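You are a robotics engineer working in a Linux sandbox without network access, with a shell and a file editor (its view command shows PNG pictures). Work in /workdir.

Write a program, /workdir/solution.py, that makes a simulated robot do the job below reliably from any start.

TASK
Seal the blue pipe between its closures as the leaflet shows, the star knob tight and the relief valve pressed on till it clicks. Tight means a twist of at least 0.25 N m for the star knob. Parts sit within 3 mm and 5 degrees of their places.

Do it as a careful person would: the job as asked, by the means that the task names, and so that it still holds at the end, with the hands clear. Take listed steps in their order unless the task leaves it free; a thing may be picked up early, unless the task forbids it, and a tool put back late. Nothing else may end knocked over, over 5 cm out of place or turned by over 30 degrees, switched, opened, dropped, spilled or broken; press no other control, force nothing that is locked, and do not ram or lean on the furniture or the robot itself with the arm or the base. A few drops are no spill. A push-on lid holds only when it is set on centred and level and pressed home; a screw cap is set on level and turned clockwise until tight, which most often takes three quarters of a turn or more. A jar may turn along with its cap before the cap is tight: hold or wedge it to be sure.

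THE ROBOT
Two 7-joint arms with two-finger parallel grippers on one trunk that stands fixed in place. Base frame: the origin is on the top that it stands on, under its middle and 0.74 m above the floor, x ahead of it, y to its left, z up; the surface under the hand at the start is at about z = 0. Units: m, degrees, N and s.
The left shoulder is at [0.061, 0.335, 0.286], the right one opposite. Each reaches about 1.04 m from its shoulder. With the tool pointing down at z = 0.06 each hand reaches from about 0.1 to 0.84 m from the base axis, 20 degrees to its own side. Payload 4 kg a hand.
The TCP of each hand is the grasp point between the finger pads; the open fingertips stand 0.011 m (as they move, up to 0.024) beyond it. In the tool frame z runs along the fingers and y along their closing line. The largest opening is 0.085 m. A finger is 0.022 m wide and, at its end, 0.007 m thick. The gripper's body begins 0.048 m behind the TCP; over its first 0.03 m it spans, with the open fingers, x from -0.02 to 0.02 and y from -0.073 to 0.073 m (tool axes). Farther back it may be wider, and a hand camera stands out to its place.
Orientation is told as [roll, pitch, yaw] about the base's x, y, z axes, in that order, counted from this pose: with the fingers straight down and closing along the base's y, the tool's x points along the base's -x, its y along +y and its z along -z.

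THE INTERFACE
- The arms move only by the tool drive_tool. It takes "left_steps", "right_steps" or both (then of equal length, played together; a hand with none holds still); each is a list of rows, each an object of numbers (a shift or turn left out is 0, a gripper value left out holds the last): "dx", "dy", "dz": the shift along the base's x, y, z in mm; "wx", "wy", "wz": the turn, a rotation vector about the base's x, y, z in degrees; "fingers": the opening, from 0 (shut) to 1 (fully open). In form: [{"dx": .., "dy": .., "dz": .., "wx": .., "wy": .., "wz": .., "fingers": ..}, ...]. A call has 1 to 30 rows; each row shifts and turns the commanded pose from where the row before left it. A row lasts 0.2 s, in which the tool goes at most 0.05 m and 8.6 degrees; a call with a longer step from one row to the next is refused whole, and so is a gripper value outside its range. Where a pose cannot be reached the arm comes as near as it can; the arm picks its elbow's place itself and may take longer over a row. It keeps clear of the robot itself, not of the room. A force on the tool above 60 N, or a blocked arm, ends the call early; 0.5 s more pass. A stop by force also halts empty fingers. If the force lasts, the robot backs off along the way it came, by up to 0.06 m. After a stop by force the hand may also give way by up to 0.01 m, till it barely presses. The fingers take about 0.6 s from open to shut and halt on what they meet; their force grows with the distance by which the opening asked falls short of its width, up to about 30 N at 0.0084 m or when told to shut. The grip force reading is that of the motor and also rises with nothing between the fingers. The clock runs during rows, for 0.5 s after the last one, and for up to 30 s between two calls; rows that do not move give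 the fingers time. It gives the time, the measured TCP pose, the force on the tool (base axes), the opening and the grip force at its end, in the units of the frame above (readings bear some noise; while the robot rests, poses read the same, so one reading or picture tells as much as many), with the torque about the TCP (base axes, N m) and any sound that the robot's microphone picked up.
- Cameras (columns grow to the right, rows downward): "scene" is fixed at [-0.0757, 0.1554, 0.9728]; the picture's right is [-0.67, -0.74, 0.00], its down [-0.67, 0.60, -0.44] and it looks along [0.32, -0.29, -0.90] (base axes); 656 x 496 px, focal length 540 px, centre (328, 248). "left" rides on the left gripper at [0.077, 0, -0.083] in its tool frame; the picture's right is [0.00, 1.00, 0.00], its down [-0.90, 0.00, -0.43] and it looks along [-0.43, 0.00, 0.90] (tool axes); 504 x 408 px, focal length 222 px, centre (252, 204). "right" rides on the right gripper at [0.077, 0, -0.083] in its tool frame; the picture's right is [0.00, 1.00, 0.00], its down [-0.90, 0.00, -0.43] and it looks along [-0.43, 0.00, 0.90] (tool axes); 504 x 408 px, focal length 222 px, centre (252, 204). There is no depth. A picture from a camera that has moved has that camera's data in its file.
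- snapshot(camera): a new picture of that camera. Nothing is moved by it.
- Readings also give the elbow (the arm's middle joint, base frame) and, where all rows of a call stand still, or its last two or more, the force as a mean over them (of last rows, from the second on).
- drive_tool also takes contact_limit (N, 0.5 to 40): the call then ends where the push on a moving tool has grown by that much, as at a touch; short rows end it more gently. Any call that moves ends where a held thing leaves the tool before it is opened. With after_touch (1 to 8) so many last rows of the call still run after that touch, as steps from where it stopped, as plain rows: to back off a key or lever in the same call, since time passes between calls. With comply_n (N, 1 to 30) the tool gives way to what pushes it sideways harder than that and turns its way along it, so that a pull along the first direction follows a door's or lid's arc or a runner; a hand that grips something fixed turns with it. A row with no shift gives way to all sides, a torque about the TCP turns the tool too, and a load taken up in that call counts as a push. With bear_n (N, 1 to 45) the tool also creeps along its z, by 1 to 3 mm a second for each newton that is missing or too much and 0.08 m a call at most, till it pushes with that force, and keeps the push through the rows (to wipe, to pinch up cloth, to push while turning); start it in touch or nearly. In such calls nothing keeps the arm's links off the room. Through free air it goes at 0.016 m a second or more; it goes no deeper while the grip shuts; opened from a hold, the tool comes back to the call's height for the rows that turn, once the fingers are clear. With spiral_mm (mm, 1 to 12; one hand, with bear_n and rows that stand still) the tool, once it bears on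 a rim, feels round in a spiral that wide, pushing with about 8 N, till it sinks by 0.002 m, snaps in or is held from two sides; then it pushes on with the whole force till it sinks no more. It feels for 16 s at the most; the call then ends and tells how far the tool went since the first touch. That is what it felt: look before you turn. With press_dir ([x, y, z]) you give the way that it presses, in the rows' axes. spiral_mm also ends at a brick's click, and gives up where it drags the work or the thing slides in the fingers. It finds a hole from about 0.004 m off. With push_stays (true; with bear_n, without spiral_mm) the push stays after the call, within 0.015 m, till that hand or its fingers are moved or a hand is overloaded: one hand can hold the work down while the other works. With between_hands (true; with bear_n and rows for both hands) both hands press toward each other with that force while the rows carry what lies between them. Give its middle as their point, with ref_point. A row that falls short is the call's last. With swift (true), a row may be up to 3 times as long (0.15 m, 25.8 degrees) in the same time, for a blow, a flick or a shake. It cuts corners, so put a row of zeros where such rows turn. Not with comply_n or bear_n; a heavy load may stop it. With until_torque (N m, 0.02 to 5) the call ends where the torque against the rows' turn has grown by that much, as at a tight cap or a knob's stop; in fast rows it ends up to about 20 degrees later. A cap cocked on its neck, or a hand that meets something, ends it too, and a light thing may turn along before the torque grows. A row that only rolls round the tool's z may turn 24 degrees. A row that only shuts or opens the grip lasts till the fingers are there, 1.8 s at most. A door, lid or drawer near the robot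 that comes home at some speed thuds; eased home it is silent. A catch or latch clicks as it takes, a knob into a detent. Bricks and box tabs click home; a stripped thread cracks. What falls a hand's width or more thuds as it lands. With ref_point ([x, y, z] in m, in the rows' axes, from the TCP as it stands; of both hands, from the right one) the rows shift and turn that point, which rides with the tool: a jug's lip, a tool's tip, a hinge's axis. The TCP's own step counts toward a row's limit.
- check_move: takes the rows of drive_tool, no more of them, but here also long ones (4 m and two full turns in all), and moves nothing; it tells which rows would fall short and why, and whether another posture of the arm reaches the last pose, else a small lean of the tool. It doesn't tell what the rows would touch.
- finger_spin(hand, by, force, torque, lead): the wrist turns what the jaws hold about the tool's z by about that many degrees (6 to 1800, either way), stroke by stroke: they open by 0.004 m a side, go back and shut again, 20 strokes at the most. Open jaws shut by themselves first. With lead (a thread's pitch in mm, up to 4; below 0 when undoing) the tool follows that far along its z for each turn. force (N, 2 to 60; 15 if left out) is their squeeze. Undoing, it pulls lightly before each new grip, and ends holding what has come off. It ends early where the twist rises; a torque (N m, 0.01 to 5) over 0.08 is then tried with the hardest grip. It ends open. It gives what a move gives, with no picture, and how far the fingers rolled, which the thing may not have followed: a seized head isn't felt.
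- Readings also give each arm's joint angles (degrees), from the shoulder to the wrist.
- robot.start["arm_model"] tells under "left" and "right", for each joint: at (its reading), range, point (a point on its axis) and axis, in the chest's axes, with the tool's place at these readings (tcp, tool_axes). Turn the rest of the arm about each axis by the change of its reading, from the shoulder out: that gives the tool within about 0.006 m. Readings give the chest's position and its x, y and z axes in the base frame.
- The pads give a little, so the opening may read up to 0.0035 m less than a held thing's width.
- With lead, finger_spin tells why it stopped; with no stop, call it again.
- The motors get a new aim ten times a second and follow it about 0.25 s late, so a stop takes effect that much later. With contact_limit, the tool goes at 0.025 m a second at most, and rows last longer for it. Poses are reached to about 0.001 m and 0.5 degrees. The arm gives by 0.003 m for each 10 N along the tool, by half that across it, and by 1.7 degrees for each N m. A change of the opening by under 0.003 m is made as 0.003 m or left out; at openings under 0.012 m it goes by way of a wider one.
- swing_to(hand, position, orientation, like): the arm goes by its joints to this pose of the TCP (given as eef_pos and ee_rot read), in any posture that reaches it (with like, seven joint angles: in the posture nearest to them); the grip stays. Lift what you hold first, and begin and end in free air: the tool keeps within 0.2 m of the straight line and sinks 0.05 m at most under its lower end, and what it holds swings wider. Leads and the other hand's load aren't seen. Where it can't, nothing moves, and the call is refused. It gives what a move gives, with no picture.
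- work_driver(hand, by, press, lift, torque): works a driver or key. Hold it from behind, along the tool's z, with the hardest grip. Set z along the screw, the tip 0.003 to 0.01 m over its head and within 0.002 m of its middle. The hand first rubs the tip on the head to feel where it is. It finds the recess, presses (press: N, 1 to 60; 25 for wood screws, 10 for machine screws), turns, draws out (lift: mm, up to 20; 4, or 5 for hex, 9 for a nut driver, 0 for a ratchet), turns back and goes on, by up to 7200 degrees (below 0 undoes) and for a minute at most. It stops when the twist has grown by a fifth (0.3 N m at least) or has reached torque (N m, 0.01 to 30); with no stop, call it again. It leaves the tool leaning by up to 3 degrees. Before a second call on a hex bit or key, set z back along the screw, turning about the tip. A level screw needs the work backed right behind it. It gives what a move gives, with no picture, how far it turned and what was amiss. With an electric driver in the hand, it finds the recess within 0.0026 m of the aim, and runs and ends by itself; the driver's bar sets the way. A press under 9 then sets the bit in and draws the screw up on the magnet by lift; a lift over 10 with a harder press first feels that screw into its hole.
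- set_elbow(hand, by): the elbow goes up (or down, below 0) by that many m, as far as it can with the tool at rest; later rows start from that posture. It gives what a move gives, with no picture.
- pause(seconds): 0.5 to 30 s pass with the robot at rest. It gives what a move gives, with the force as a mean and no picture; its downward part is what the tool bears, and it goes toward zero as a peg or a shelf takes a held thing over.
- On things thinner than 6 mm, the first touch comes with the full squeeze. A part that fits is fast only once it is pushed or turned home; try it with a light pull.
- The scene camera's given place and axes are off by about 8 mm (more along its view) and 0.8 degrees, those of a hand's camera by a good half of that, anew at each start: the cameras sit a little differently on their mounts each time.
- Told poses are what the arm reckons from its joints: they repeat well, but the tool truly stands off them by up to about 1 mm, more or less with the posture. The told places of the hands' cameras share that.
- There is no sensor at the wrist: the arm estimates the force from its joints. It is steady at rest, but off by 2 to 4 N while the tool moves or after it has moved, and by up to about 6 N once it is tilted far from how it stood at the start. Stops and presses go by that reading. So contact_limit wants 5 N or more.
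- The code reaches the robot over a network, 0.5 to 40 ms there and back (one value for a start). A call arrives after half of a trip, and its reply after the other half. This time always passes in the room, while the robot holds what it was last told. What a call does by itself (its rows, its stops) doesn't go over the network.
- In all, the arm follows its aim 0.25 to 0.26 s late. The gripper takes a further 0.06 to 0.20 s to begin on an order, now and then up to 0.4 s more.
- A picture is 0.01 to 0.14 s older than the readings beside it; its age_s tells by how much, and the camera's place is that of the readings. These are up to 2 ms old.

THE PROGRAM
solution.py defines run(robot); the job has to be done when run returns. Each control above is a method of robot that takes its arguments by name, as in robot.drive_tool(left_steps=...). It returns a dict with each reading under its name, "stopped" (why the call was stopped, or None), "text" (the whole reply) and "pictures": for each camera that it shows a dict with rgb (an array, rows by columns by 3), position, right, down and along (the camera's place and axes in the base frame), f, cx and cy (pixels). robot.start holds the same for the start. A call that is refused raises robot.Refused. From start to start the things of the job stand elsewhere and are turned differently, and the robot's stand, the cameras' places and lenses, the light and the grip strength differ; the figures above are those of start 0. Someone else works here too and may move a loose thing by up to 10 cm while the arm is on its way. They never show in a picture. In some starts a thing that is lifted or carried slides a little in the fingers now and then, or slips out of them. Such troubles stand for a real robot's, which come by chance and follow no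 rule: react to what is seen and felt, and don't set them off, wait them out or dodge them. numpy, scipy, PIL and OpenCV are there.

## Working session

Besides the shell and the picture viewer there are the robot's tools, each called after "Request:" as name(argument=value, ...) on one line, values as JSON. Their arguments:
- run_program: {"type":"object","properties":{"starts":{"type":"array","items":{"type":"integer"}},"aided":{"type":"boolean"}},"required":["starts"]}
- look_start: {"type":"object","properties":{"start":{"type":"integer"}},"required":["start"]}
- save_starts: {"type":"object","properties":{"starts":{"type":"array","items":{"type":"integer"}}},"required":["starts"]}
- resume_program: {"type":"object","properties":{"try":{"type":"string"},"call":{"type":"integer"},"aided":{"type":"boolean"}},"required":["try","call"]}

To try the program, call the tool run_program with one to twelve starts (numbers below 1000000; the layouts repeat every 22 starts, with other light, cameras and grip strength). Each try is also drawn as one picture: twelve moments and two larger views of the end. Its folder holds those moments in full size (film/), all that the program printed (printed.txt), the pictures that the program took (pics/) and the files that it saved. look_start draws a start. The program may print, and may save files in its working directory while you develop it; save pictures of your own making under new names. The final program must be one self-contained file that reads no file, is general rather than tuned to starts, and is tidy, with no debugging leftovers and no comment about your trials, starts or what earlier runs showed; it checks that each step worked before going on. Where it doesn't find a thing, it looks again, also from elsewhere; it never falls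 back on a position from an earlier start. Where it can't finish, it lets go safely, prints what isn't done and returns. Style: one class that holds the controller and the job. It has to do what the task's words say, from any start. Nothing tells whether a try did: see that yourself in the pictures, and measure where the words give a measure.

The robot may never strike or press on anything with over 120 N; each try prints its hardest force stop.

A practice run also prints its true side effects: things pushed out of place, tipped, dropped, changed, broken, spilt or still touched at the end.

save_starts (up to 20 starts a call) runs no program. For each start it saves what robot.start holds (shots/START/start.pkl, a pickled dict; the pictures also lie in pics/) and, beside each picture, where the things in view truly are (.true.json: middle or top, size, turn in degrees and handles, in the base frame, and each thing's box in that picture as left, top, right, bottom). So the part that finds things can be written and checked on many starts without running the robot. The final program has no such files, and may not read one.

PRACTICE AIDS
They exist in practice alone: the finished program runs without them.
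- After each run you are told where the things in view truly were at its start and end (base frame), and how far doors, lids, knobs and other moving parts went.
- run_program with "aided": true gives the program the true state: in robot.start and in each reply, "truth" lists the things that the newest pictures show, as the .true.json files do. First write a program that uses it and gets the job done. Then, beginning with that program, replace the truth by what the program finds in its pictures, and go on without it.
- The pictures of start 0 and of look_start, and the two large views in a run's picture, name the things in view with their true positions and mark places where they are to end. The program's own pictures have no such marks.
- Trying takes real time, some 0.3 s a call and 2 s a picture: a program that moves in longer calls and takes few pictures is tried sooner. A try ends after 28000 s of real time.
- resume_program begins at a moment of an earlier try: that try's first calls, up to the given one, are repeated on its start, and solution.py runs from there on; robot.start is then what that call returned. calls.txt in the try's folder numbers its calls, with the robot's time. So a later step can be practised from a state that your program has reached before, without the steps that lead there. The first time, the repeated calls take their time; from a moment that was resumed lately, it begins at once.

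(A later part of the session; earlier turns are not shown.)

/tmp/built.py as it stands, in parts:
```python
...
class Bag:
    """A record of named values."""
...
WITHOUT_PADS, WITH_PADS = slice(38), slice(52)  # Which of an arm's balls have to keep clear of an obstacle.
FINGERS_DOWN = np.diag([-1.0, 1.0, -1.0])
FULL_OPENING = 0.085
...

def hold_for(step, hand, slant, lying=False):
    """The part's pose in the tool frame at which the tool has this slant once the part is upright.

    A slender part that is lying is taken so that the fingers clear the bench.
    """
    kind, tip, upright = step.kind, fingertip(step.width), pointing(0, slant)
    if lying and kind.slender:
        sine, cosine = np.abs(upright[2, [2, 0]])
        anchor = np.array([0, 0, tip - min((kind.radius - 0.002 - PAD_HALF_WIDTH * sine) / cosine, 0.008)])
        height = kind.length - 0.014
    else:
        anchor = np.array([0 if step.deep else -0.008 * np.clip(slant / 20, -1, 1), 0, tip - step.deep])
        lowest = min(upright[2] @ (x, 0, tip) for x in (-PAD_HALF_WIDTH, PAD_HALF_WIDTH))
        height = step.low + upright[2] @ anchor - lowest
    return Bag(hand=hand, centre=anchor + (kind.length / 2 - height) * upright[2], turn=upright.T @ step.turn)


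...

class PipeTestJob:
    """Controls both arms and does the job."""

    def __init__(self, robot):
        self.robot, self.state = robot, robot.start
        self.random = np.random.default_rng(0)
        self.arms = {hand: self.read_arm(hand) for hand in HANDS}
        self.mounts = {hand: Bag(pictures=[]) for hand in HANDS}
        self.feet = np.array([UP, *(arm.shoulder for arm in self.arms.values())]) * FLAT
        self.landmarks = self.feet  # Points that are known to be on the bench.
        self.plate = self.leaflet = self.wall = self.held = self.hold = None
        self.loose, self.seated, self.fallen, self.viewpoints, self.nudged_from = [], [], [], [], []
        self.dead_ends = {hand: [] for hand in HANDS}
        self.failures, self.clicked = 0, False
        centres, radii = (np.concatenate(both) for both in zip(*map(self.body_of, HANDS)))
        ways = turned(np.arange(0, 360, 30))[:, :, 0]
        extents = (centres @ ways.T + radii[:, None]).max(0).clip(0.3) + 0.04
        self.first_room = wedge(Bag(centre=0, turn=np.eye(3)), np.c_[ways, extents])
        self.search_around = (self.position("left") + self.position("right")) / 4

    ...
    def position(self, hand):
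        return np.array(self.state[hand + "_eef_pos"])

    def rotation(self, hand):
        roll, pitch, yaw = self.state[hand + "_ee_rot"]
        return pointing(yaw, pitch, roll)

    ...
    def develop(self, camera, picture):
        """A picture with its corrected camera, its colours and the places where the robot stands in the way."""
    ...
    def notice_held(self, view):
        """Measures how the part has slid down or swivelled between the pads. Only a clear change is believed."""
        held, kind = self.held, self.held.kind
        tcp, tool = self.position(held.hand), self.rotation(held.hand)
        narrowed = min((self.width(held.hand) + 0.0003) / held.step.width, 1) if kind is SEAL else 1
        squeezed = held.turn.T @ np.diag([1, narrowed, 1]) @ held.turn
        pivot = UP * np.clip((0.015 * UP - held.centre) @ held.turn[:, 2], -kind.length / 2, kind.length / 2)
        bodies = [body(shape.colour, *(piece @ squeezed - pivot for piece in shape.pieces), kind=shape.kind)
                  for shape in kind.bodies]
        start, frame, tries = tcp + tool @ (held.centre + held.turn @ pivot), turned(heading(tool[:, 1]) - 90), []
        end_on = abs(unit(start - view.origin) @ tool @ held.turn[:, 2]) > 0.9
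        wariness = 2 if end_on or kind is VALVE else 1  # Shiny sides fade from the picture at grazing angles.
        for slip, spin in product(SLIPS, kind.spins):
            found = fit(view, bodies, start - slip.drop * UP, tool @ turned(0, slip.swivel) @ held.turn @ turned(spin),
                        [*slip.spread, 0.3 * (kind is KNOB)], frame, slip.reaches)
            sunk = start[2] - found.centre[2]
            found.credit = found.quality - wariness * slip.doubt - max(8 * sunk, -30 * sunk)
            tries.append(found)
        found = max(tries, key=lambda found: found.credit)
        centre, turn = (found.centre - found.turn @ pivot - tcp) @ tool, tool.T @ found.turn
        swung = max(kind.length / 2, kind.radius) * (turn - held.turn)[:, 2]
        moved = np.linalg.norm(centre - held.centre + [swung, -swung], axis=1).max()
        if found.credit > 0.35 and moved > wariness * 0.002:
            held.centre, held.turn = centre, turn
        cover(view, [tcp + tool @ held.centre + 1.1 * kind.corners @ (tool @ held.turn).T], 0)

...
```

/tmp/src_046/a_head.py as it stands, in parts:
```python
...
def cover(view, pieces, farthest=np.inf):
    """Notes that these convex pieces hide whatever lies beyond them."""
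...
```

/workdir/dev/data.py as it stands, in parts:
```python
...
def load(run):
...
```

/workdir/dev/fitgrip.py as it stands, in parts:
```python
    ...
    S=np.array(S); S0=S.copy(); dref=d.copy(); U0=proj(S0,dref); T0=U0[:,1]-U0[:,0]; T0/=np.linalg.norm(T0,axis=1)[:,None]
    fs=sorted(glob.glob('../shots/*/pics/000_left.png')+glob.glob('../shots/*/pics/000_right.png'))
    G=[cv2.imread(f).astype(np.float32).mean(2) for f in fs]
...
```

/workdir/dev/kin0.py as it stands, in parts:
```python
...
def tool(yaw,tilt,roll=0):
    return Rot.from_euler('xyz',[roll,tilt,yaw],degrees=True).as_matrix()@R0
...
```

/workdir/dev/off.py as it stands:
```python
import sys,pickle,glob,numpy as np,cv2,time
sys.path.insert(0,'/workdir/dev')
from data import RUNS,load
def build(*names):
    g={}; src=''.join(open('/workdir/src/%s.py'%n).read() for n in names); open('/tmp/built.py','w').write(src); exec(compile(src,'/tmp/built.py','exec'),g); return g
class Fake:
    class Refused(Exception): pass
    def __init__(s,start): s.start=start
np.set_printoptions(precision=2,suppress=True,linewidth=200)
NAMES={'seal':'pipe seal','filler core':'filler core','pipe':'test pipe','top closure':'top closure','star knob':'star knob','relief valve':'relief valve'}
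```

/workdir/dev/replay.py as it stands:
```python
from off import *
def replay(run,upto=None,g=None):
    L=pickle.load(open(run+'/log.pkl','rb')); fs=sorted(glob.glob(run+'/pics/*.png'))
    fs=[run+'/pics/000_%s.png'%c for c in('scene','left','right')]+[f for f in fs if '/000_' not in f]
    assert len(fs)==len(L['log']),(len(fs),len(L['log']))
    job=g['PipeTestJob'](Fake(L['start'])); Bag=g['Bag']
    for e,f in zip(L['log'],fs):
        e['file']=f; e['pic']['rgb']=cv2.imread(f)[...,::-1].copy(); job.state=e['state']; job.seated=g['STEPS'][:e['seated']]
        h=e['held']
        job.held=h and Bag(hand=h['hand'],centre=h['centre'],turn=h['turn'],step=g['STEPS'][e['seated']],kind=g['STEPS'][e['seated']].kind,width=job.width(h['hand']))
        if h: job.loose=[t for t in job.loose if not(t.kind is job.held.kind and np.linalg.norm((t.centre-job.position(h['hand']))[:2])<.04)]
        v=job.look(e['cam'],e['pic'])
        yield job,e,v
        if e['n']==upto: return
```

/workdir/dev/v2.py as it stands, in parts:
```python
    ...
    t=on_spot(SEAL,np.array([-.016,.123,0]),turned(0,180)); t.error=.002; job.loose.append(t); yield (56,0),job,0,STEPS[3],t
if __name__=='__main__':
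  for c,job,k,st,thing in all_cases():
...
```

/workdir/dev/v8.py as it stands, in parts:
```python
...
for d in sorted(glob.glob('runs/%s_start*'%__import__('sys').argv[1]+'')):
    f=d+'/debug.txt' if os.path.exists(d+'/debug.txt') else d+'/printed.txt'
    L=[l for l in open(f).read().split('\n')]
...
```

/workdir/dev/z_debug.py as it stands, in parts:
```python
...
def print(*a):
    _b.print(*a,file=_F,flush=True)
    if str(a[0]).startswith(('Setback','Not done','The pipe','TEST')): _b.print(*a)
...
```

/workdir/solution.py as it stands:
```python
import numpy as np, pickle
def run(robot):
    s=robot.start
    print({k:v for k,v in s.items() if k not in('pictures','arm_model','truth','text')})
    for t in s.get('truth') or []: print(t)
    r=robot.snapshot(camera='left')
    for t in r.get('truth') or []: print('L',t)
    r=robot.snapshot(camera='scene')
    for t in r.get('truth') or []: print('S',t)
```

View /tmp/w.png

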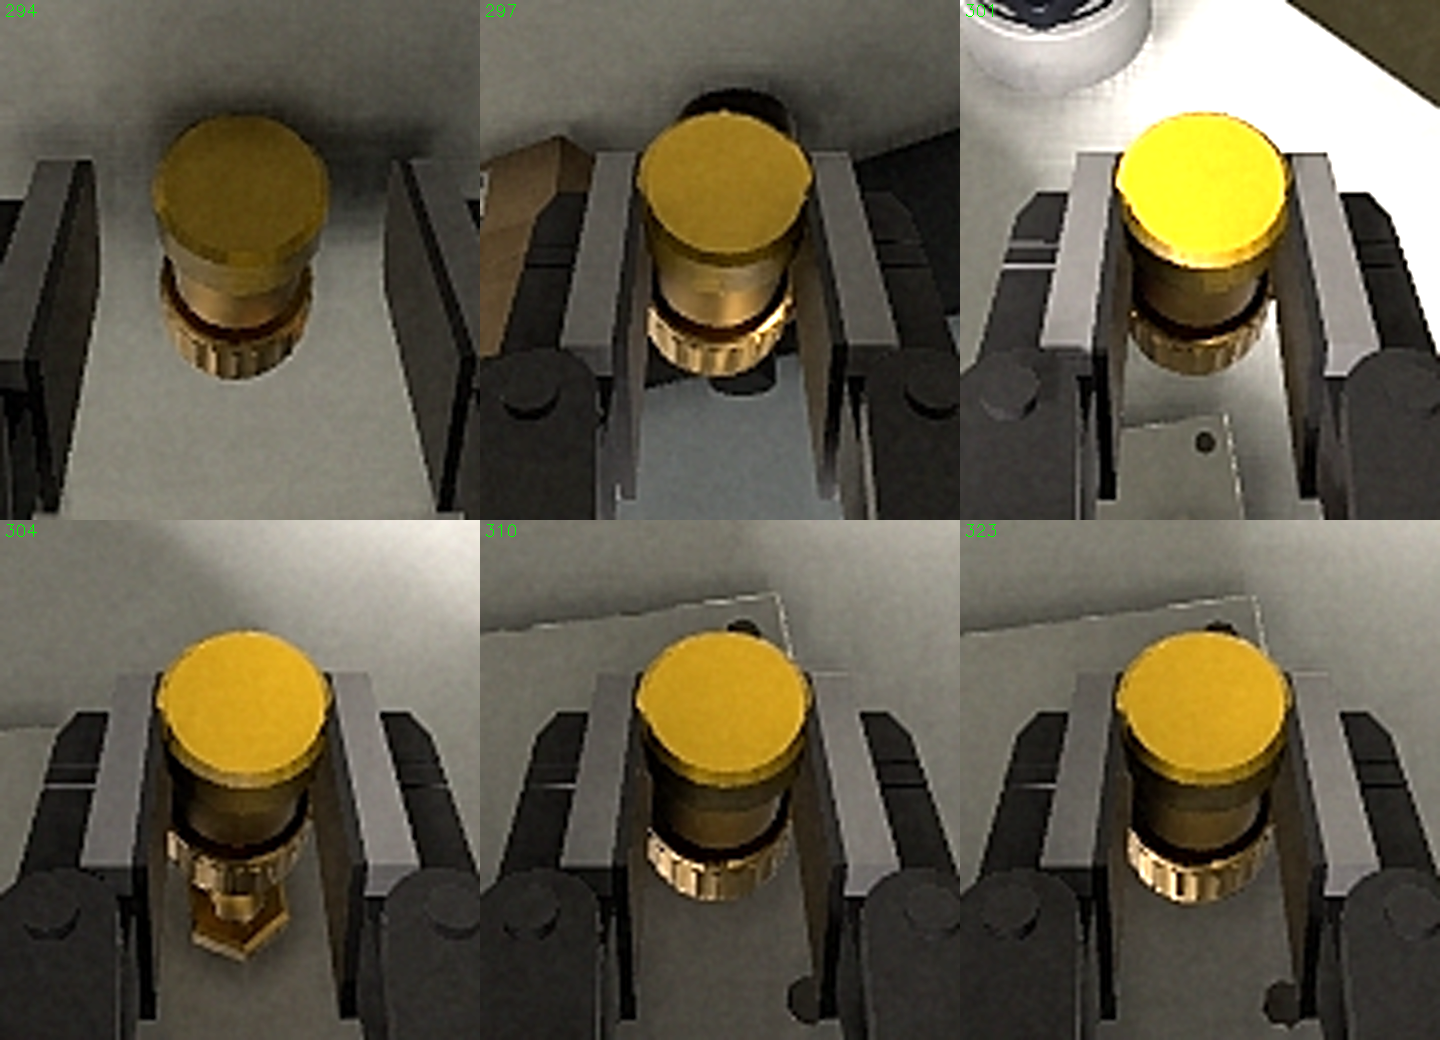

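```bash
cd /workdir; cp /tmp/solution_046.py solution.py; cat > dev/w1.py <<'EOF'
from off import *
import json
from scipy.spatial.transform import Rotation
g=build('a_head','b_robot','c_see','d_move','e_job'); Bag=g['Bag']
src=open('/tmp/built.py').read().replace('''        centre, turn = (found.centre - found.turn @ pivot - tcp) @ tool, tool.T @ found.turn
''','''        centre, turn = (found.centre - found.turn @ pivot - tcp) @ tool, tool.T @ found.turn
        view.tries=tries; view.new=Bag(centre=centre,turn=turn)
''')
g={}; exec(src,g); Bag=g['Bag']
start=pickle.load(open('/workdir/runs/047_start105/log.pkl','rb'))['start']
run='/workdir/runs/046_start105/pics/'
def pic(n):
    p=json.load(open(run+n+'.json')); p['rgb']=cv2.imread(run+n+'.png')[...,::-1].copy(); return p
job=g['PipeTestJob'](Fake(dict(start)))
p0=pic('000_left'); T0=job.rotation('left'); A=np.array([p0['right'],p0['down'],p0['along']])@T0; O=(np.array(p0['position'])-job.position('left'))@T0
def setstate(p,w):
    ax=np.array([p['right'],p['down'],p['along']]); T=Rotation.from_matrix(np.linalg.solve(ax,A)).as_matrix()
    job.state=dict(job.state); job.state['left_eef_pos']=np.array(p['position'])-T@O
    job.state['left_ee_rot']=Rotation.from_matrix(T@g['FINGERS_DOWN']).as_euler('xyz',degrees=True); job.state['left_grip_width']=w
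for n in ('000','006','016','018','028','037','040'):
    p=pic(n+'_left'); setstate(p,.0853); job.develop('left',p)
print(job.mounts['left'].origin*1000)
step=g['STEPS'][-1]; hold=g['hold_for'](step,'left',65,True)
if __name__=='__main__':
  for n in ('297','301','304','310','313','319','323'):
    p=pic(n+'_left'); setstate(p,.0208); v=job.develop('left',p)
    job.held=Bag(centre=hold.centre,turn=hold.turn,hand='left',kind=step.kind,step=step,width=.0208)
    job.notice_held(v); print(n,job.state['left_ee_rot'],np.array([t.quality for t in v.tries]),np.array([t.credit for t in v.tries]),1000*(v.new.centre-hold.centre),np.degrees(np.cross(hold.turn[:,2],v.new.turn[:,2])),job.held.centre is not hold.centre); job.held=None
EOF
cd dev; python3 w1.py
```

```text
[ 75.09  -2.44 -77.77]
297 [  0.27 -24.89 -33.86] [0.51 0.52 0.5  0.09 0.52 0.53 0.35] [ 0.51  0.38  0.35 -0.14  0.21  0.23  0.01] [-0.05 -0.22 -0.01] [0.   0.03 0.  ] False
301 [ 0.62 64.76 45.43] [0.56 0.56 0.57 0.52 0.56 0.55 0.56] [0.56 0.42 0.42 0.37 0.26 0.25 0.24] [ 0.   -0.14  0.01] [0.15 0.02 0.32] False
304 [ 0.13 65.18 44.96] [0.41 0.4  0.39 0.35 0.71 0.36 0.39] [0.41 0.25 0.23 0.19 0.4  0.05 0.07] [-0.1  -0.05 -0.06] [0.02 0.01 0.05] False
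310 [ 0.38 50.78 45.23] [0.45 0.46 0.42 0.4  0.72 0.46 0.45] [0.45 0.31 0.26 0.22 0.42 0.15 0.13] [-0.09 -0.13 -0.06] [ 0.06 -0.01  0.13] False
313 [ 0.37 50.77 45.22] [0.44 0.45 0.42 0.4  0.74 0.39 0.42] [0.44 0.31 0.26 0.22 0.43 0.07 0.11] [-0.08 -0.13 -0.05] [ 0.09 -0.01  0.19] False
319 [-0.32 50.43 44.67] [0.44 0.43 0.41 0.38 0.74 0.45 0.43] [0.44 0.28 0.24 0.2  0.44 0.14 0.12] [ 1.55 -0.01  2.68] [-0.02 13.5  -0.05] True
323 [ 0.38 50.65 45.2 ] [0.43 0.43 0.42 0.38 0.75 0.47 0.45] [0.43 0.29 0.25 0.2  0.45 0.16 0.14] [ 1.59 -0.04  2.6 ] [-0.01 13.58 -0.03] True
```

```bash
cd /workdir/dev; cat > w2.py <<'EOF'
from w1 import *
T=[]
for n in ('301','304','310'):
    p=pic(n+'_left'); setstate(p,.0208); v=job.develop('left',p); cov=v.cover.copy()
    job.held=Bag(centre=hold.centre,turn=hold.turn,hand='left',kind=step.kind,step=step,width=.0208)
    job.notice_held(v); job.held=None; v.cover=cov
    row=[]
    for k in (0,4,None):
        im=np.clip(p['rgb'][205:305,205:305,::-1]*1.7,0,255).astype(np.uint8)
        if k is None: im=cv2.cvtColor((255*v.like['brass'][205:305,205:305]).astype(np.uint8),cv2.COLOR_GRAY2BGR)
        im=cv2.resize(im,None,fx=5,fy=5,interpolation=cv2.INTER_CUBIC)
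        if k is not None:
            t=v.tries[k]; pivot=g['UP']*np.clip((0.015*g['UP']-hold.centre)@hold.turn[:,2],-.02,.02)
            c=t.centre-t.turn@pivot
            pts,nr=g['outline'](v,step.kind.bodies[0],c,t.turn); vis=g['visible'](v,pts); px=g['project'](v,pts)
            gap,tr=g['edges'](v,'brass',px,nr,3)
            for q,s,a,b,m in zip(px,vis,gap,tr,nr):
                P=lambda q:tuple(np.rint((q-205+.5)*5).astype(int).tolist())
                cv2.circle(im,P(q),2,(0,255,0) if s else (255,0,0),-1)
                if s: cv2.line(im,P(q),P(q+a*m),(0,0,int(255*b)),2)
        row.append(im)
    T.append(np.hstack(row))
cv2.imwrite('/tmp/w.png',np.vstack(T))
EOF
python3 w2.py
```

```text
[ 75.09  -2.44 -77.77]
```

View /tmp/w.png

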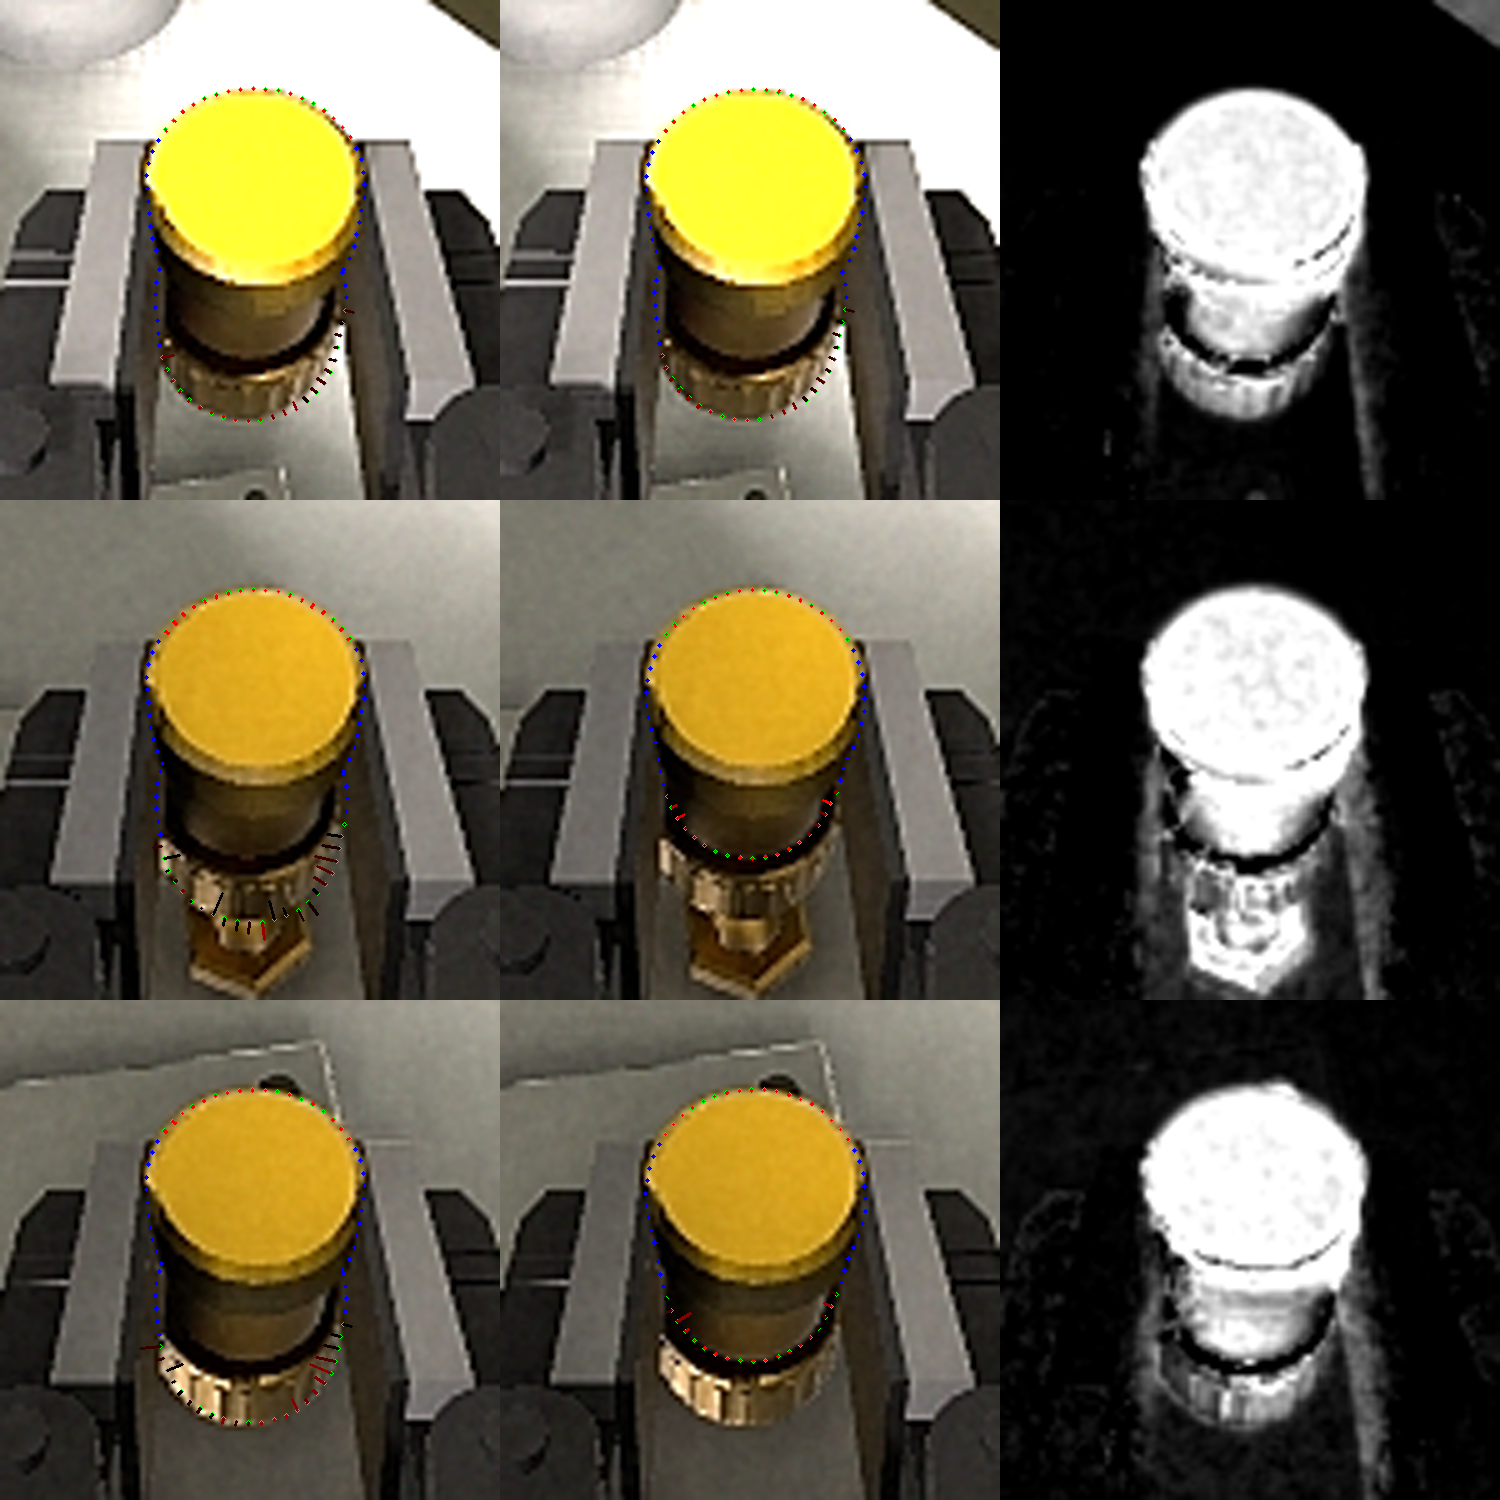

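```bash
cd /workdir; ls runs/*/log.pkl | wc -l; du -sh runs; cat dev/data.py; cat dev/cache.py | head -40; cat dev/h6.py | head -60
```

```text
135
4.9G	runs
import pickle,glob,cv2,numpy as np,os
RUNS=sorted(glob.glob('/workdir/runs/01[123]_start*'),key=lambda r:int(r.split('start')[1]))
def load(run):
    L=pickle.load(open(run+'/log.pkl','rb')); fs=sorted(glob.glob(run+'/pics/*.png'))
    fs=[run+'/pics/000_%s.png'%c for c in('scene','left','right')]+[f for f in fs if '/000_' not in f]
    assert len(fs)==len(L['log']),(run,len(fs),len(L['log']))
    for e,f in zip(L['log'],fs):
        assert f.endswith(e['cam']+'.png'); e['file']=f
        e['pic']={k:(v if v is None or v.ndim else v.item()) for k,v in e['pic'].items()}; e['pic']['rgb']=cv2.imread(f)[...,::-1].copy()
    L['n']=int(run.split('start')[1])
    if L['n'] in(2,20):
        L['log']=[e for e in L['log'] if e['state']['time_s']<22]
    L['start']['pictures']={e['cam']:e['pic'] for e in L['log'][:3]}
    return L
import fitgrip as fg
from scipy.spatial.transform import Rotation as Rot
def cam(L,e):
    c=dict(e['pic']); c['cx']-=.5;c['cy']-=.5
    if e['cam']=='scene': return c
    d=pickle.load(open('/workdir/dev/cal.pkl','rb'))[L['n'],e['cam']]; A=np.array([c['right'],c['down'],c['along']]); T=A.T@fg.A0
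    c['position']=np.array(e['state'][e['cam']+'_eef_pos'])+T@(fg.C0+d[:3]-[-.0002,0,.0004])
    c['right'],c['down'],c['along']=Rot.from_rotvec(d[3:6]).as_matrix()@A@(T@Rot.from_rotvec([0,np.radians(.12),0]).as_matrix()@T.T).T
    return c
from data import *
import fitgrip as fg
from scipy.spatial.transform import Rotation as Rot
S=np.load('S.npy')+[0,0,.0015]
C={}
for run in RUNS:
    L=load(run)
    for h in('left','right'):
        D=[fg.fit(e['pic']['rgb'].astype(np.float32).mean(2),S) for e in L['log'] if e['cam']==h]
        C[L['n'],h]=np.median([d[0] for d in D],0)
pickle.dump(C,open('cal.pkl','wb'))
# replay in-hand fits against truth
from replay import *
G=build('a_head','b_robot','c_see','d_move','e_job'); globals().update(G)
np.set_printoptions(precision=1,suppress=True,linewidth=200)
for run in sorted(sum([glob.glob('/workdir/runs/%s*'%a) for a in sys.argv[1:]],[])):
    L=pickle.load(open(run+'/log.pkl','rb')); fs=[f for f in sorted(glob.glob(run+'/pics/*.png')) if '/000_' not in f]; job=PipeTestJob(Fake(L['start'])); H=None
    for e,f in zip(L['log'][3:],fs):
        h=e['held']
        if not h: H=None; continue
        if h['hand']!=e['cam'] or not e['truth']: continue
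        job.state=e['state']; step=STEPS[min(e['seated'],6)]
        if H is None: H=Bag(hand=h['hand'],centre=h['centre'],turn=h['turn'],step=step,kind=step.kind)
        job.held=H; m=job.mounts[e['cam']]; m.origin,m.axes=e['mount']; m.pictures=[0]*9; e['pic']['rgb']=cv2.imread(f)[...,::-1].copy()
        v=job.develop(e['cam'],e['pic']); job.notice_held(v); tcp,R=job.position(e['cam']),job.rotation(e['cam'])
        T=[t for t in e['truth'] if t['name']==NAMES[h['kind']]]
        if not T: continue
        t=min(T,key=lambda t:np.linalg.norm(t['centre']-tcp)); ef=1000*(tcp+R@v.hold.centre-t['centre']); en=1000*(tcp+R@H.centre-t['centre'])
        if H.centre is v.hold.centre or np.abs(en).max()>1.7 or np.abs(ef).max()>1.7 or v.held.quality<.4:
          print(run[-8:],e['n'],h['kind'],np.reshape([x.quality for x in v.tries],(7,-1)).max(1).__mul__(100).round().astype(int),'fit',ef,'tilt %.1f/%d'%(angle_between((R@v.hold.turn)[:,2],UP),t.get('tilt',0)),'ADOPT' if H.centre is v.hold.centre else '','now',en)
```

```bash
cd /workdir; for f in runs/0[2-4]*/debug.txt; do awk -v f=$f '/^STEP/{step=$2" "$3} /ADOPT/{ sub(/.*HELD/,""); print f, step, $0}' $f; done | sed 's#runs/##; s#/debug.txt##' | grep -i "valve" | cut -c1-200
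```

```text
044_start5 relief valve  q[0.34, 0.44, 0.45, 0.38, 0.57, 0.29, 0.76] s0.76 d[ 9.6 -0.2  4.3] r[ 0.1 39.7  0.1] e[-1.5 -0.2 -1. ] T44 ADOPT now e[-1.5 -0.2 -1. ] T44
```

```bash
cd /workdir; for f in runs/0[2-4]*/debug.txt; do awk -v f=$f '/^STEP/{step=$2" "$3} /ADOPT/{ sub(/.*HELD/,""); print f, step, $0}' $f; done | sed 's#runs/##; s#/debug.txt##' | cut -c1-200; ls -d runs/*/log.pkl | cut -d/ -f2 | cut -d_ -f1 | uniq -c | tr '\n' ' '
```

```text
041_start4 lower seal  q[0.51, 0.52, 0.51, 0.08, 0.54, 0.54, 0.33] s0.90 d[ 0.1  1.7 -0. ] r[ 0.8 -0.  -0.6] e[-3.4 -0.3 -1.4] T5 ADOPT now e[-3.4 -0.3 -1.4] T5
041_start56 top closure  q[0.38, 0.76, 0.76, 0.01, 0.75, 0.29, 0.75] s0.72 d[-1.9 -0.2 -1.7] r[0.1 1.5 0. ] e[-1.9 -1.2  3.1] T1 ADOPT now e[-1.9 -1.2  3.1] T1
041_start56 top closure  q[0.03, 0.7, 0.71, 0.69, 0.69, 0.37, 0.68] s0.77 d[-0.1  0.   6.3] r[-0.   0.1 -0. ] e[-0.2 -0.  -1. ] T179 ADOPT now e[-0.2 -0.  -1. ] T179
041_start7 lower seal  q[0.77, 0.84, 0.85, 0.85, 0.86, 0.87, 0.86] s0.75 d[-1.1 -0.   3.1] r[ 0.1 -1.9  0. ] e[-1.5  0.2 -1.5] ADOPT now e[-1.5  0.2 -1.5]
042_start10   q[0.7, 0.78, 0.78, 0.78, 0.78, 0.78, 0.78] s0.75 d[-0.4 -0.2  2.7] r[ 0.2 -0.   0. ] e[ 0.1  0.5 -1.9] ADOPT now e[ 0.1  0.5 -1.9]
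042_start11   q[0.8, 0.9, 0.9, 0.9, 0.91, 0.77, 0.91] s0.73 d[-0.2 -0.1  2.2] r[ 0.1 -1.1  0. ] e[-1.1 -0.2 -1. ] ADOPT now e[-1.1 -0.2 -1. ]
042_start18   q[0.84, 0.92, 0.92, 0.92, 0.93, 0.93, 0.93] s0.73 d[-0.6  0.1  2.5] r[-0.1 -1.7 -0. ] e[ 0.6  0.9 -1.6] T1 ADOPT now e[ 0.6  0.9 -1.6] T1
042_start18   q[0.76, 0.86, 0.84, 0.82, 0.89, 0.89, 0.9] s0.82 d[0.3 0.  2.2] r[-0.  -0.7 -0. ] e[-0.9 -0.4 -0.5] ADOPT now e[-0.9 -0.4 -0.5]
042_start18   q[0.81, 0.87, 0.88, 0.88, 0.89, 0.89, 0.88] s0.74 d[-1.   0.1  2.9] r[ 0. -2.  0.] e[ 0.3 -1.7 -1.3] ADOPT now e[ 0.3 -1.7 -1.3]
043_start16 filler core  q[0.42, 0.51, 0.5, 0.55, 0.5, 0.48, 0.52] s0.94 d[ 0.4 -0.6 12.4] r[ 0.3 -2.8 -0.1] e[ -0.2  -3.3 -11.8] ADOPT now e[ -0.2  -3.3 -11.8]
043_start3 upper seal  q[0.13, 0.82, 0.81, 0.8, 0.86, 0.29, 0.66] s0.91 d[2.7 0.  4.2] r[-0.   2.2  0. ] e[ 0.2 -0.1  0.2] T176 ADOPT now e[ 0.2 -0.1  0.2] T176
043_start3 star knob  q[0.53, 0.6, 0.58, 0.55, 0.76, 0.76, 0.76] s0.83 d[-0.7  0.   1.2] r[  0.3 -12.6   0. ] e[-0.6  0.5 -0. ] T41 ADOPT now e[-0.6  0.5 -0. ] T41
043_start4 lower seal  q[0.76, 0.85, 0.86, 0.86, 0.85, 0.86, 0.85] s0.75 d[-0.7  0.1  2.6] r[ 0.1 -0.6  0. ] e[-0.8  1.2 -1. ] T1 ADOPT now e[-0.8  1.2 -1. ] T1
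043_start4 filler core  q[0.6, 0.68, 0.67, 0.64, 0.68, 0.5, 0.66] s0.85 d[-0.2  0.   5. ] r[ 0.2 -0.6  0. ] e[-0.7  0.4 -5.1] ADOPT now e[-0.7  0.4 -5.1]
043_start4 pipe 292.6  q[0.53, 0.6, 0.6, 0.46, 0.61, 0.56, 0.28] s0.84 d[-0.7 -0.3  1.4] r[ 0.1 -1.1 -0. ] e[ 0.1  0.3 -1.4] ADOPT now e[ 0.1  0.3 -1.4]
043_start4 pipe 292.6  q[0.62, 0.75, 0.63, 0.59, 0.76, 0.67, 0.76] s0.83 d[ 0.4  0.3 -1.1] r[-0.1  1.   0. ] e[-0.  -0.4  0.4] T1 ADOPT now e[-0.  -0.4  0.4] T1
043_start9 lower seal  q[0.31, 0.82, 0.79, 0.41, 0.89, 0.26, 0.6] s0.79 d[-0.1  0.1 -1.7] r[-0.  6.  0.] e[ 0.5 -0.6  1. ] T55 ADOPT now e[ 0.5 -0.6  1. ] T55
043_start9 upper seal  q[0.65, 0.85, 0.85, 0.81, 0.86, 0.86, 0.6] s0.88 d[-1.5 -0.   2.3] r[-0.  -2.5  0. ] e[ 0.7 -0.1 -2.2] T113 ADOPT now e[ 0.7 -0.1 -2.2] T113
043_start9 star knob  q[0.57, 0.59, 0.32, 0.25, 0.44, 0.51, 0.59] s0.83 d[0.5 0.6 0.3] r[-3.8  0.1 -8.1] e[ 1.8 -0.4  1.3] T90 ADOPT now e[ 1.8 -0.4  1.3] T90
044_start1 top closure  q[0.19, 0.72, 0.72, 0.71, 0.71, 0.72, 0.7] s0.78 d[-0.4 -0.   4.2] r[-0.  -0.1 -0. ] e[-0.7 -0.5 -0.2] T1 ADOPT now e[-0.7 -0.5 -0.2] T1
044_start10 pipe 152.5  q[0.59, 0.8, 0.8, 0.81, 0.83, 0.83, 0.83] s0.78 d[0.4 0.3 2.7] r[-0.5  2.8 -0.1] e[ 0.3 -1.7 -2.8] ADOPT now e[ 0.3 -1.7 -2.8]
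044_start10 pipe 152.5  q[0.63, 0.82, 0.84, 0.82, 0.84, 0.87, 0.83] s0.77 d[-2.7 -0.6  0.5] r[ 0.6 -2.4  0.1] e[ 0.7  1.5 -3.3] T4 ADOPT now e[ 0.7  1.5 -3.3] T4
044_start16 pipe 157.9  q[0.45, 0.6, 0.58, 0.52, 0.62, 0.69, 0.78] s0.85 d[-1.2 -0.1 -0.4] r[ 0.4 -0.9 -0.3] e[ -9.6  -5.5 -15.3] T1 ADOPT now e[ -9.6  -5.5 -15.3] T1
044_start16 pipe 157.9  q[0.47, 0.66, 0.66, 0.63, 0.7, 0.83, 0.17] s0.86 d[-1.7  0.   0.2] r[-0.1 -1.9  0.1] e[-10.6  -3.5 -14.2] ADOPT now e[-10.6  -3.5 -14.2]
044_start16 pipe 157.9  q[0.59, 0.67, 0.66, 0.63, 0.7, 0.79, 0.49] s0.85 d[-0.3  0.   0.9] r[-0.1 -1.2  0. ] e[-10.4  -2.8 -15. ] ADOPT now e[-10.4  -2.8 -15. ]
044_start18 lower seal  q[0.22, 0.41, 0.16, 0.18, 0.68, 0.69, 0.45] s0.84 d[-10.5  -0.4  10.9] r[ -0.1 -13.2   0.1] e[ -9.5 -17.4  -6.4] T1 ADOPT now e[ -9.5 -17.4  -6.4] T1
044_start5 lower seal  q[0.58, 0.91, 0.91, 0.91, 0.91, 0.91, 0.91] s0.76 d[-0.5 -0.1  4.2] r[ 0.  -1.2  0. ] e[ 0.9  0.  -1.9] T1 ADOPT now e[ 0.9  0.  -1.9] T1
044_start5 relief valve  q[0.34, 0.44, 0.45, 0.38, 0.57, 0.29, 0.76] s0.76 d[ 9.6 -0.2  4.3] r[ 0.1 39.7  0.1] e[-1.5 -0.2 -1. ] T44 ADOPT now e[-1.5 -0.2 -1. ] T44
044_start6 star knob  q[0.4, 0.48, 0.48, 0.48, 0.69, 0.69, 0.38] s0.85 d[-0.2  0.   0.7] r[ 0.1 -8.4 -0. ] e[ 0.4 -0.3 -1.1] T44 ADOPT now e[ 0.4 -0.3 -1.1] T44
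045_start2 star knob  q[0.32, 0.59, 0.61, 0.6, 0.59, 0.58, 0.39] s0.86 d[-4.9  0.   4.9] r[-0.7 -1.8  0.7] e[ 0.8 -1.4 -5.4] T90 ADOPT now e[ 0.8 -1.4 -5.4] T90
045_start23 lower seal  q[0.28, 0.93, 0.92, 0.2, 0.92, 0.61, 0.63] s0.91 d[ 1.7 -0.1  1.8] r[ 0. -0. -0.] e[0.7 0.  0.9] T1 ADOPT now e[0.7 0.  0.9] T1
045_start3 top closure  q[0.06, 0.58, 0.58, 0.56, 0.6, 0.5, 0.44] s0.81 d[-1.6  0.   6. ] r[0.2 1.  0. ] e[ 0.1 -0.6  0.6] T4 ADOPT now e[ 0.1 -0.6  0.6] T4
045_start4 pipe 138.3  q[0.35, 0.65, 0.63, 0.6, 0.66, 0.66, 0.64] s0.89 d[-5.4 -1.1  5.2] r[ 0.  -2.2 -0. ] e[ 0.3  1.2 -3.3] T84 ADOPT now e[ 0.3  1.2 -3.3] T84
045_start4 pipe 138.3  q[0.6, 0.74, 0.73, 0.64, 0.82, 0.82, 0.82] s0.84 d[ 1.9  0.6 -0.3] r[ 0.5 -3.5 -0.5] e[-0.9 -0.7 -0.9] T4 ADOPT now e[-0.9 -0.7 -0.9] T4
      3 011       9 012      10 013       1 014       1 015       1 016       1 017       1 018       4 019       6 020       8 021       6 022       2 025       6 026       3 027       3 028       6 029       1 030       1 031       2 032       2 033       6 034       2 036       2 038       6 039       4 040       6 041       4 042       6 043       9 044      10 045       3 047 
```

```bash
cd /workdir/dev; cat > w3.py <<'EOF'
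# collect held pictures and inspect pictures into a light data set
from off import *
import os
out=[]
for run in sorted(glob.glob('/workdir/runs/0[2-4]*')):
    if not os.path.exists(run+'/log.pkl') or run[-12:].split('_')[0][-3:]<'026': continue
    try: L=pickle.load(open(run+'/log.pkl','rb'))
    except Exception as ex: print(run,ex); continue
    fs=[f for f in sorted(glob.glob(run+'/pics/*.png')) if '/000_' not in f]
    log=[e for e in L['log'][3:]]
    if len(fs)!=len(log): print('skip',run,len(fs),len(log)); continue
    for i,(e,f) in enumerate(zip(log,fs)):
        if 'mount' not in e: continue
        e['file']=f; e['run']=run.split('/')[-1]
    out.append(dict(run=run.split('/')[-1],start=L['start'],log=log))
pickle.dump(out,open('/tmp/all.pkl','wb')); print(len(out),sum(len(r['log']) for r in out))
EOF
python3 w3.py; grep -n "ADOPT" ../runs/044_start5/debug.txt | tail -1; awk '/STEP relief/{p=1} p' ../runs/044_start5/debug.txt | grep -v "^         \|joints" | cut -c1-230 | head -70
```

```text
skip /workdir/runs/030_start12 169 166
81 8488
667:   LOOK 132 right 0.1s plate q0.78 s0.35 u5.1 [170.7  24.7] yaw-76.1 e[-1.3 -0.3 -0.5] | HELD q[0.34, 0.44, 0.45, 0.38, 0.57, 0.29, 0.76] s0.76 d[ 9.6 -0.2  4.3] r[ 0.1 39.7  0.1] e[-1.5 -0.2 -1. ] T44 ADOPT now e[-1.5 -0.2 -1. ] T44
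STEP relief valve 903.2
  PLAN relief valve [ 136.  -114.8   11.2] none None
    911.8 l drive 1x{'fingers': 1.0}  -> [167.1  45.6 255.8] [-0.8, -0.9, -66.3] F [-0.5, -1.0, 1.0] w 85.2 0.0 
    915.2 l swing_to dev1 -> [154.7  11.3 249.3] [1.6, 2.6, -12.2] F [1.8, 0.4, 1.3] w 85.2 0.1 
    918.6 l swing_to dev2 -> [144.3 -26.8 246. ] [4.1, -0.5, 42.3] F [-0.5, -0.3, 1.3] w 85.2 0.1 
    922.1 l swing_to dev2 -> [137.5 -67.5 248.8] [1.3, -3.1, 96.3] F [0.0, 0.5, 0.5] w 85.2 0.1 
    925.6 l swing_to dev4 -> [ 130.6 -111.9  262.8] [0.0, 0.1, 150.8] F [-0.1, 1.1, 0.2] w 85.2 0.0 
   LOOK 102 left 0.1s plate q0.77 s0.92 u2.1 [172.6  24.8] yaw-76.5 e[ 0.6 -0.2 -0.5]
    927.5 l drive 4x{'dx': 0.21, 'dy': -0.1, 'dz': -23.93, 'wx': 0.01, 'wy': 0.02, 'wz': -0.01}  -> [ 131.2 -112.1  165.9] [-0.1, 0.0, 150.7] F [0.6, -0.3, 1.6] w 85.2 0.1 
   LOOK 103 left 0.1s plate q0.74 s0.73 u2.3 [172.1  24.9] yaw-76.7 e[ 0.1 -0.1 -0.5]
    929.5 l drive 1x{'fingers': 0.46}  -> [ 131.4 -112.   166.3] [0.0, 0.0, 150.7] F [0.6, -1.1, 1.5] w 39.6 0.1 
    930.9 l drive 3x{'dx': -0.24, 'dy': -0.01, 'dz': -26.41, 'wz': -0.1}  -> [ 131.1 -112.2   87.3] [-0.2, -0.1, 150.2] F [1.2, -0.2, 1.2] w 39.6 0.1 
   LOOK 104 left 0.1s plate q0.60 s0.48 u3.6 [171.8  25.6] yaw-76.9 e[-0.2  0.6 -0.5]
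    934.5 l drive 3x{'dx': -0.24, 'dy': 0.16, 'dz': -20.08, 'wx': -0.07, 'wz': 0.07} {'contact_limit': 12} -> [ 129.7 -111.2   26.6] [0.1, 0.0, 150.5] F [0.3, -0.4, -0.3] w 39.6 0.0 
   LOOK 105 left 0.1s noplate [(0.5, 0.42)]
    935.8 l drive 1x{'dx': 0.81, 'dy': -0.6, 'dz': 0.47, 'wx': 0.09, 'wy': -0.05, 'wz': 0.09}  -> [ 131.3 -112.6   27.2] [0.1, 0.0, 150.5] F [-0.6, -0.6, -0.6] w 39.6 0.1 
    936.8 l drive 1x{'dx': -0.79, 'dy': 0.8, 'dz': -0.13, 'wx': 0.09, 'wy': -0.05, 'wz': 0.09}  -> [ 130.2 -111.3   27.2] [0.1, 0.0, 150.5] F [-0.8, -0.3, -0.4] w 39.6 0.1 
    938.1 l drive 1x{'fingers': 0.0}  -> [ 130.3 -111.5   27.2] [0.1, 0.0, 150.5] F [-0.9, -0.2, -0.2] w 20.8 36.0 
    941.3 l drive 12x{'dz': 19.58}  -> [ 130.7 -110.8  263.1] [0.1, 0.1, 150.6] F [-1.0, -0.9, -1.7] w 20.8 35.6 
   LOOK 106 left 0.1s plate q0.78 s0.92 u2.1 [172.6  24.9] yaw-76.5 e[ 0.6 -0.1 -0.5] | HELD q[0.58, 0.6, 0.59, 0.59, 0.6, 0.33, 0.6] s0.73 d[0.1 0.1 0.1] r[ 0. -0. -0.] e[ 0.3 -0.1  1.1] T88 now e[0.2 0.1 1.1] T88
    943.9 l swing_to dev1 -> [ 146.4 -119.1  265. ] [0.2, -0.1, 128.2] F [0.1, -1.2, 0.7] w 20.8 35.4 
LETGO relief valve way 228.98884711774613
    945.6 l drive 4x{'fingers': 0.32}  -> [ 146.8 -119.   265.1] [0.2, -0.1, 127.7] F [0.5, -1.0, 1.0] w 26.8 0.0 ['heard: thud']
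Setback: the relief valve slipped out of the hand
    947.0 l drive 1x{'fingers': 0.68}  -> [ 146.8 -119.   265.1] [0.1, -0.1, 127.7] F [0.4, -1.0, 0.9] w 58.8 0.1 
    948.1 r drive 1x{'fingers': 0.68}  -> [ 362.8 -409.2  369.7] [0.1, 0.0, -163.3] F [1.3, -0.2, -1.7] w 58.0 0.0 
   LOOK 107 scene 0.1s noplate [(0.0, 0.0)]
  TRUTH [('relief valve', [0.058, -0.401, 0.011], 90)]
STEP relief valve 948.1
    951.9 r swing_to dev2 -> [ 353.8 -328.9  776.4] [33.9, 42.9, -135.4] F [2.7, -2.2, -2.9] w 58.0 0.0 
    954.8 l swing_to dev1 -> [ 216.7 -203.   324.9] [0.1, -0.2, 178.4] F [0.1, -0.7, -0.5] w 58.8 0.1 
   LOOK 108 left 0.1s plate q0.81 s0.88 u2.8 [173.1  24.7] yaw-76.5 e[ 1.1 -0.3 -0.5]
   LOOK 109 scene 0.1s noplate [(0.0, 0.0)]
    959.2 l swing_to dev1 -> [ 287.1 -127.3  585.8] [31.4, 24.6, -146.9] F [-0.6, -1.2, 0.4] w 58.8 0.1 
    961.2 l swing_to dev6 -> [369.5 122.9 798.8] [61.9, 1.6, -109.9] F [-0.3, -1.3, 2.9] w 58.8 0.0 
    963.6 l swing_to dev7 -> [ 81.9  91.  814.3] [66.5, 19.8, -176.4] F [-0.3, -3.1, -0.1] w 58.8 0.0 
    965.6 l swing_to dev6 -> [-10.2 189.5 815.4] [70.4, 33.0, 153.6] F [1.1, -2.1, 0.6] w 58.8 0.0 
    967.4 l swing_to dev5 -> [-23.  315.7 802.9] [75.7, 49.5, 128.3] F [1.7, -1.0, 0.3] w 58.8 0.1 
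    970.4 l swing_to dev6 -> [-218.7  150.6  567.2] [24.1, 23.2, 138.1] F [0.3, -1.2, 2.0] w 58.8 0.0 
    973.2 l swing_to dev0 -> [-202.3   90.3  311. ] [-0.5, 44.3, -175.6] F [0.3, -0.7, 2.4] w 58.8 0.0 
    974.2 l swing_to dev1 -> [-196.6   84.8  312.2] [-0.5, 44.8, -174.6] F [-0.1, 0.7, 0.8] w 58.8 0.0 
   LOOK 110 left 0.1s plate q0.60 s0.68 u4.8 [174.6  25.5] yaw-76.6 e[ 2.6  0.5 -0.5]
   LOOK 111 scene 0.1s noplate [(0.0, 0.0)]
    978.6 l swing_to dev1 -> [-42.8 112.9 303.2] [-62.9, 71.0, 99.0] F [0.2, -1.9, 0.9] w 58.8 0.0 
    980.2 l swing_to dev2 -> [ 29.3 130.1 329.4] [-69.3, 74.0, 107.9] F [1.4, -0.4, 1.0] w 58.8 0.0 
    982.6 r swing_to dev6 -> [ 486.3 -125.3  585.8] [13.8, 30.6, -126.5] F [2.4, -0.9, -1.0] w 58.0 0.1 
    984.5 r swing_to dev2 -> [405.1  79.  337.2] [0.2, 15.0, -113.9] F [1.8, -0.2, -0.5] w 58.0 0.1 
   LOOK 112 right 0.1s plate q0.68 s0.43 u6.2 [172.9  21.1] yaw-76.5 e[ 0.9 -3.9 -0.5]
   LOOK 113 scene 0.1s noplate [(0.0, 0.0)]
    989.1 r swing_to dev4 -> [  32.1 -167.9  309.5] [-31.8, -13.8, -60.3] F [0.2, -0.2, -1.2] w 58.0 0.0 
    992.5 r swing_to dev1 -> [ -87.2 -446.5  269.7] [-42.8, -19.8, -10.9] F [2.5, -0.4, -2.3] w 58.0 0.1 
    997.8 r swing_to dev3 -> [-126.9 -327.5  307.4] [-0.2, 45.0, 124.7] F [2.1, -0.9, -0.1] w 58.0 0.0 
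   LOOK 114 right 0.2s noplate [(0.56, 0.12)]
   LOOK 115 scene 0.1s noplate [(0.0, 0.0)]
  PLAN relief valve [  59.  -399.3   11.2] right cost 3.74 pick 1.43 drop 0.35 tilt 52 slant 38 [ -52.2   58.2   29.2  127.9  -19.    53.7 -149. ]
   1000.3 r drive 1x{'fingers': 1.0}  -> [-126.8 -327.6  307.4] [-0.3, 45.0, 124.6] F [2.1, -0.8, -0.1] w 84.8 0.1 
   1005.3 r swing_to dev2 -> [ -59.8 -271.9  319.4] [-37.1, -3.4, 30.8] F [3.0, -0.8, -1.2] w 84.8 0.1 
   1009.5 r swing_to dev3 -> [   9.  -276.7  349.6] [3.9, -30.6, -67.2] F [0.7, -0.1, -1.8] w 84.8 0.0 
   1011.6 r swing_to dev2 -> [  -7.5 -230.3  350. ] [10.3, -26.6, -94.9] F [1.7, -1.6, -1.2] w 85.2 0.1 
   1016.3 r swing_to dev1 -> [ 175.6 -296.9  294.2] [41.5, 3.1, 94.7] F [-0.2, -0.8, -0.3] w 84.8 0.1 
   1019.1 r swing_to dev1 -> [ 149.2 -389.4  272.4] [37.3, 32.4, 23.6] F [1.0, -0.7, 0.5] w 84.8 0.0 
   1021.0 r swing_to dev1 -> [ 110.9 -416.   264.9] [24.4, 45.5, -18.0] F [-0.5, -2.5, -0.4] w 84.8 0.1 
Setback: it found no way there; nothing moved
   LOOK 116 scene 0.1s noplate [(0.0, 0.0)]
  TRUTH [('relief valve', [0.058, -0.401, 0.011], 90)]
STEP relief valve 1021.0
   1023.5 r swing_to dev1 -> [ 134.8 -502.9  271.4] [0.0, 45.2, -50.8] F [1.7, -1.4, 0.2] w 85.2 0.1 
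   LOOK 117 right 0.2s plate q0.56 s0.81 u5.9 [172.2  26.1] yaw-76.9 e[ 0.2  1.1 -0.5]
  PLAN relief valve [  57.6 -401.4   11.2] right cost 4.63 pick 1.71 drop 0.61 tilt 45 slant 45 [-73.3  49.4   0.1 132.8   5.8  42.8  -0.2]
   1025.2 r drive 1x{'fingers': 1.0}  -> [ 134.7 -502.6  271.3] [0.0, 45.2, -50.6] F [1.8, -1.3, 0.4] w 84.8 0.1 
```

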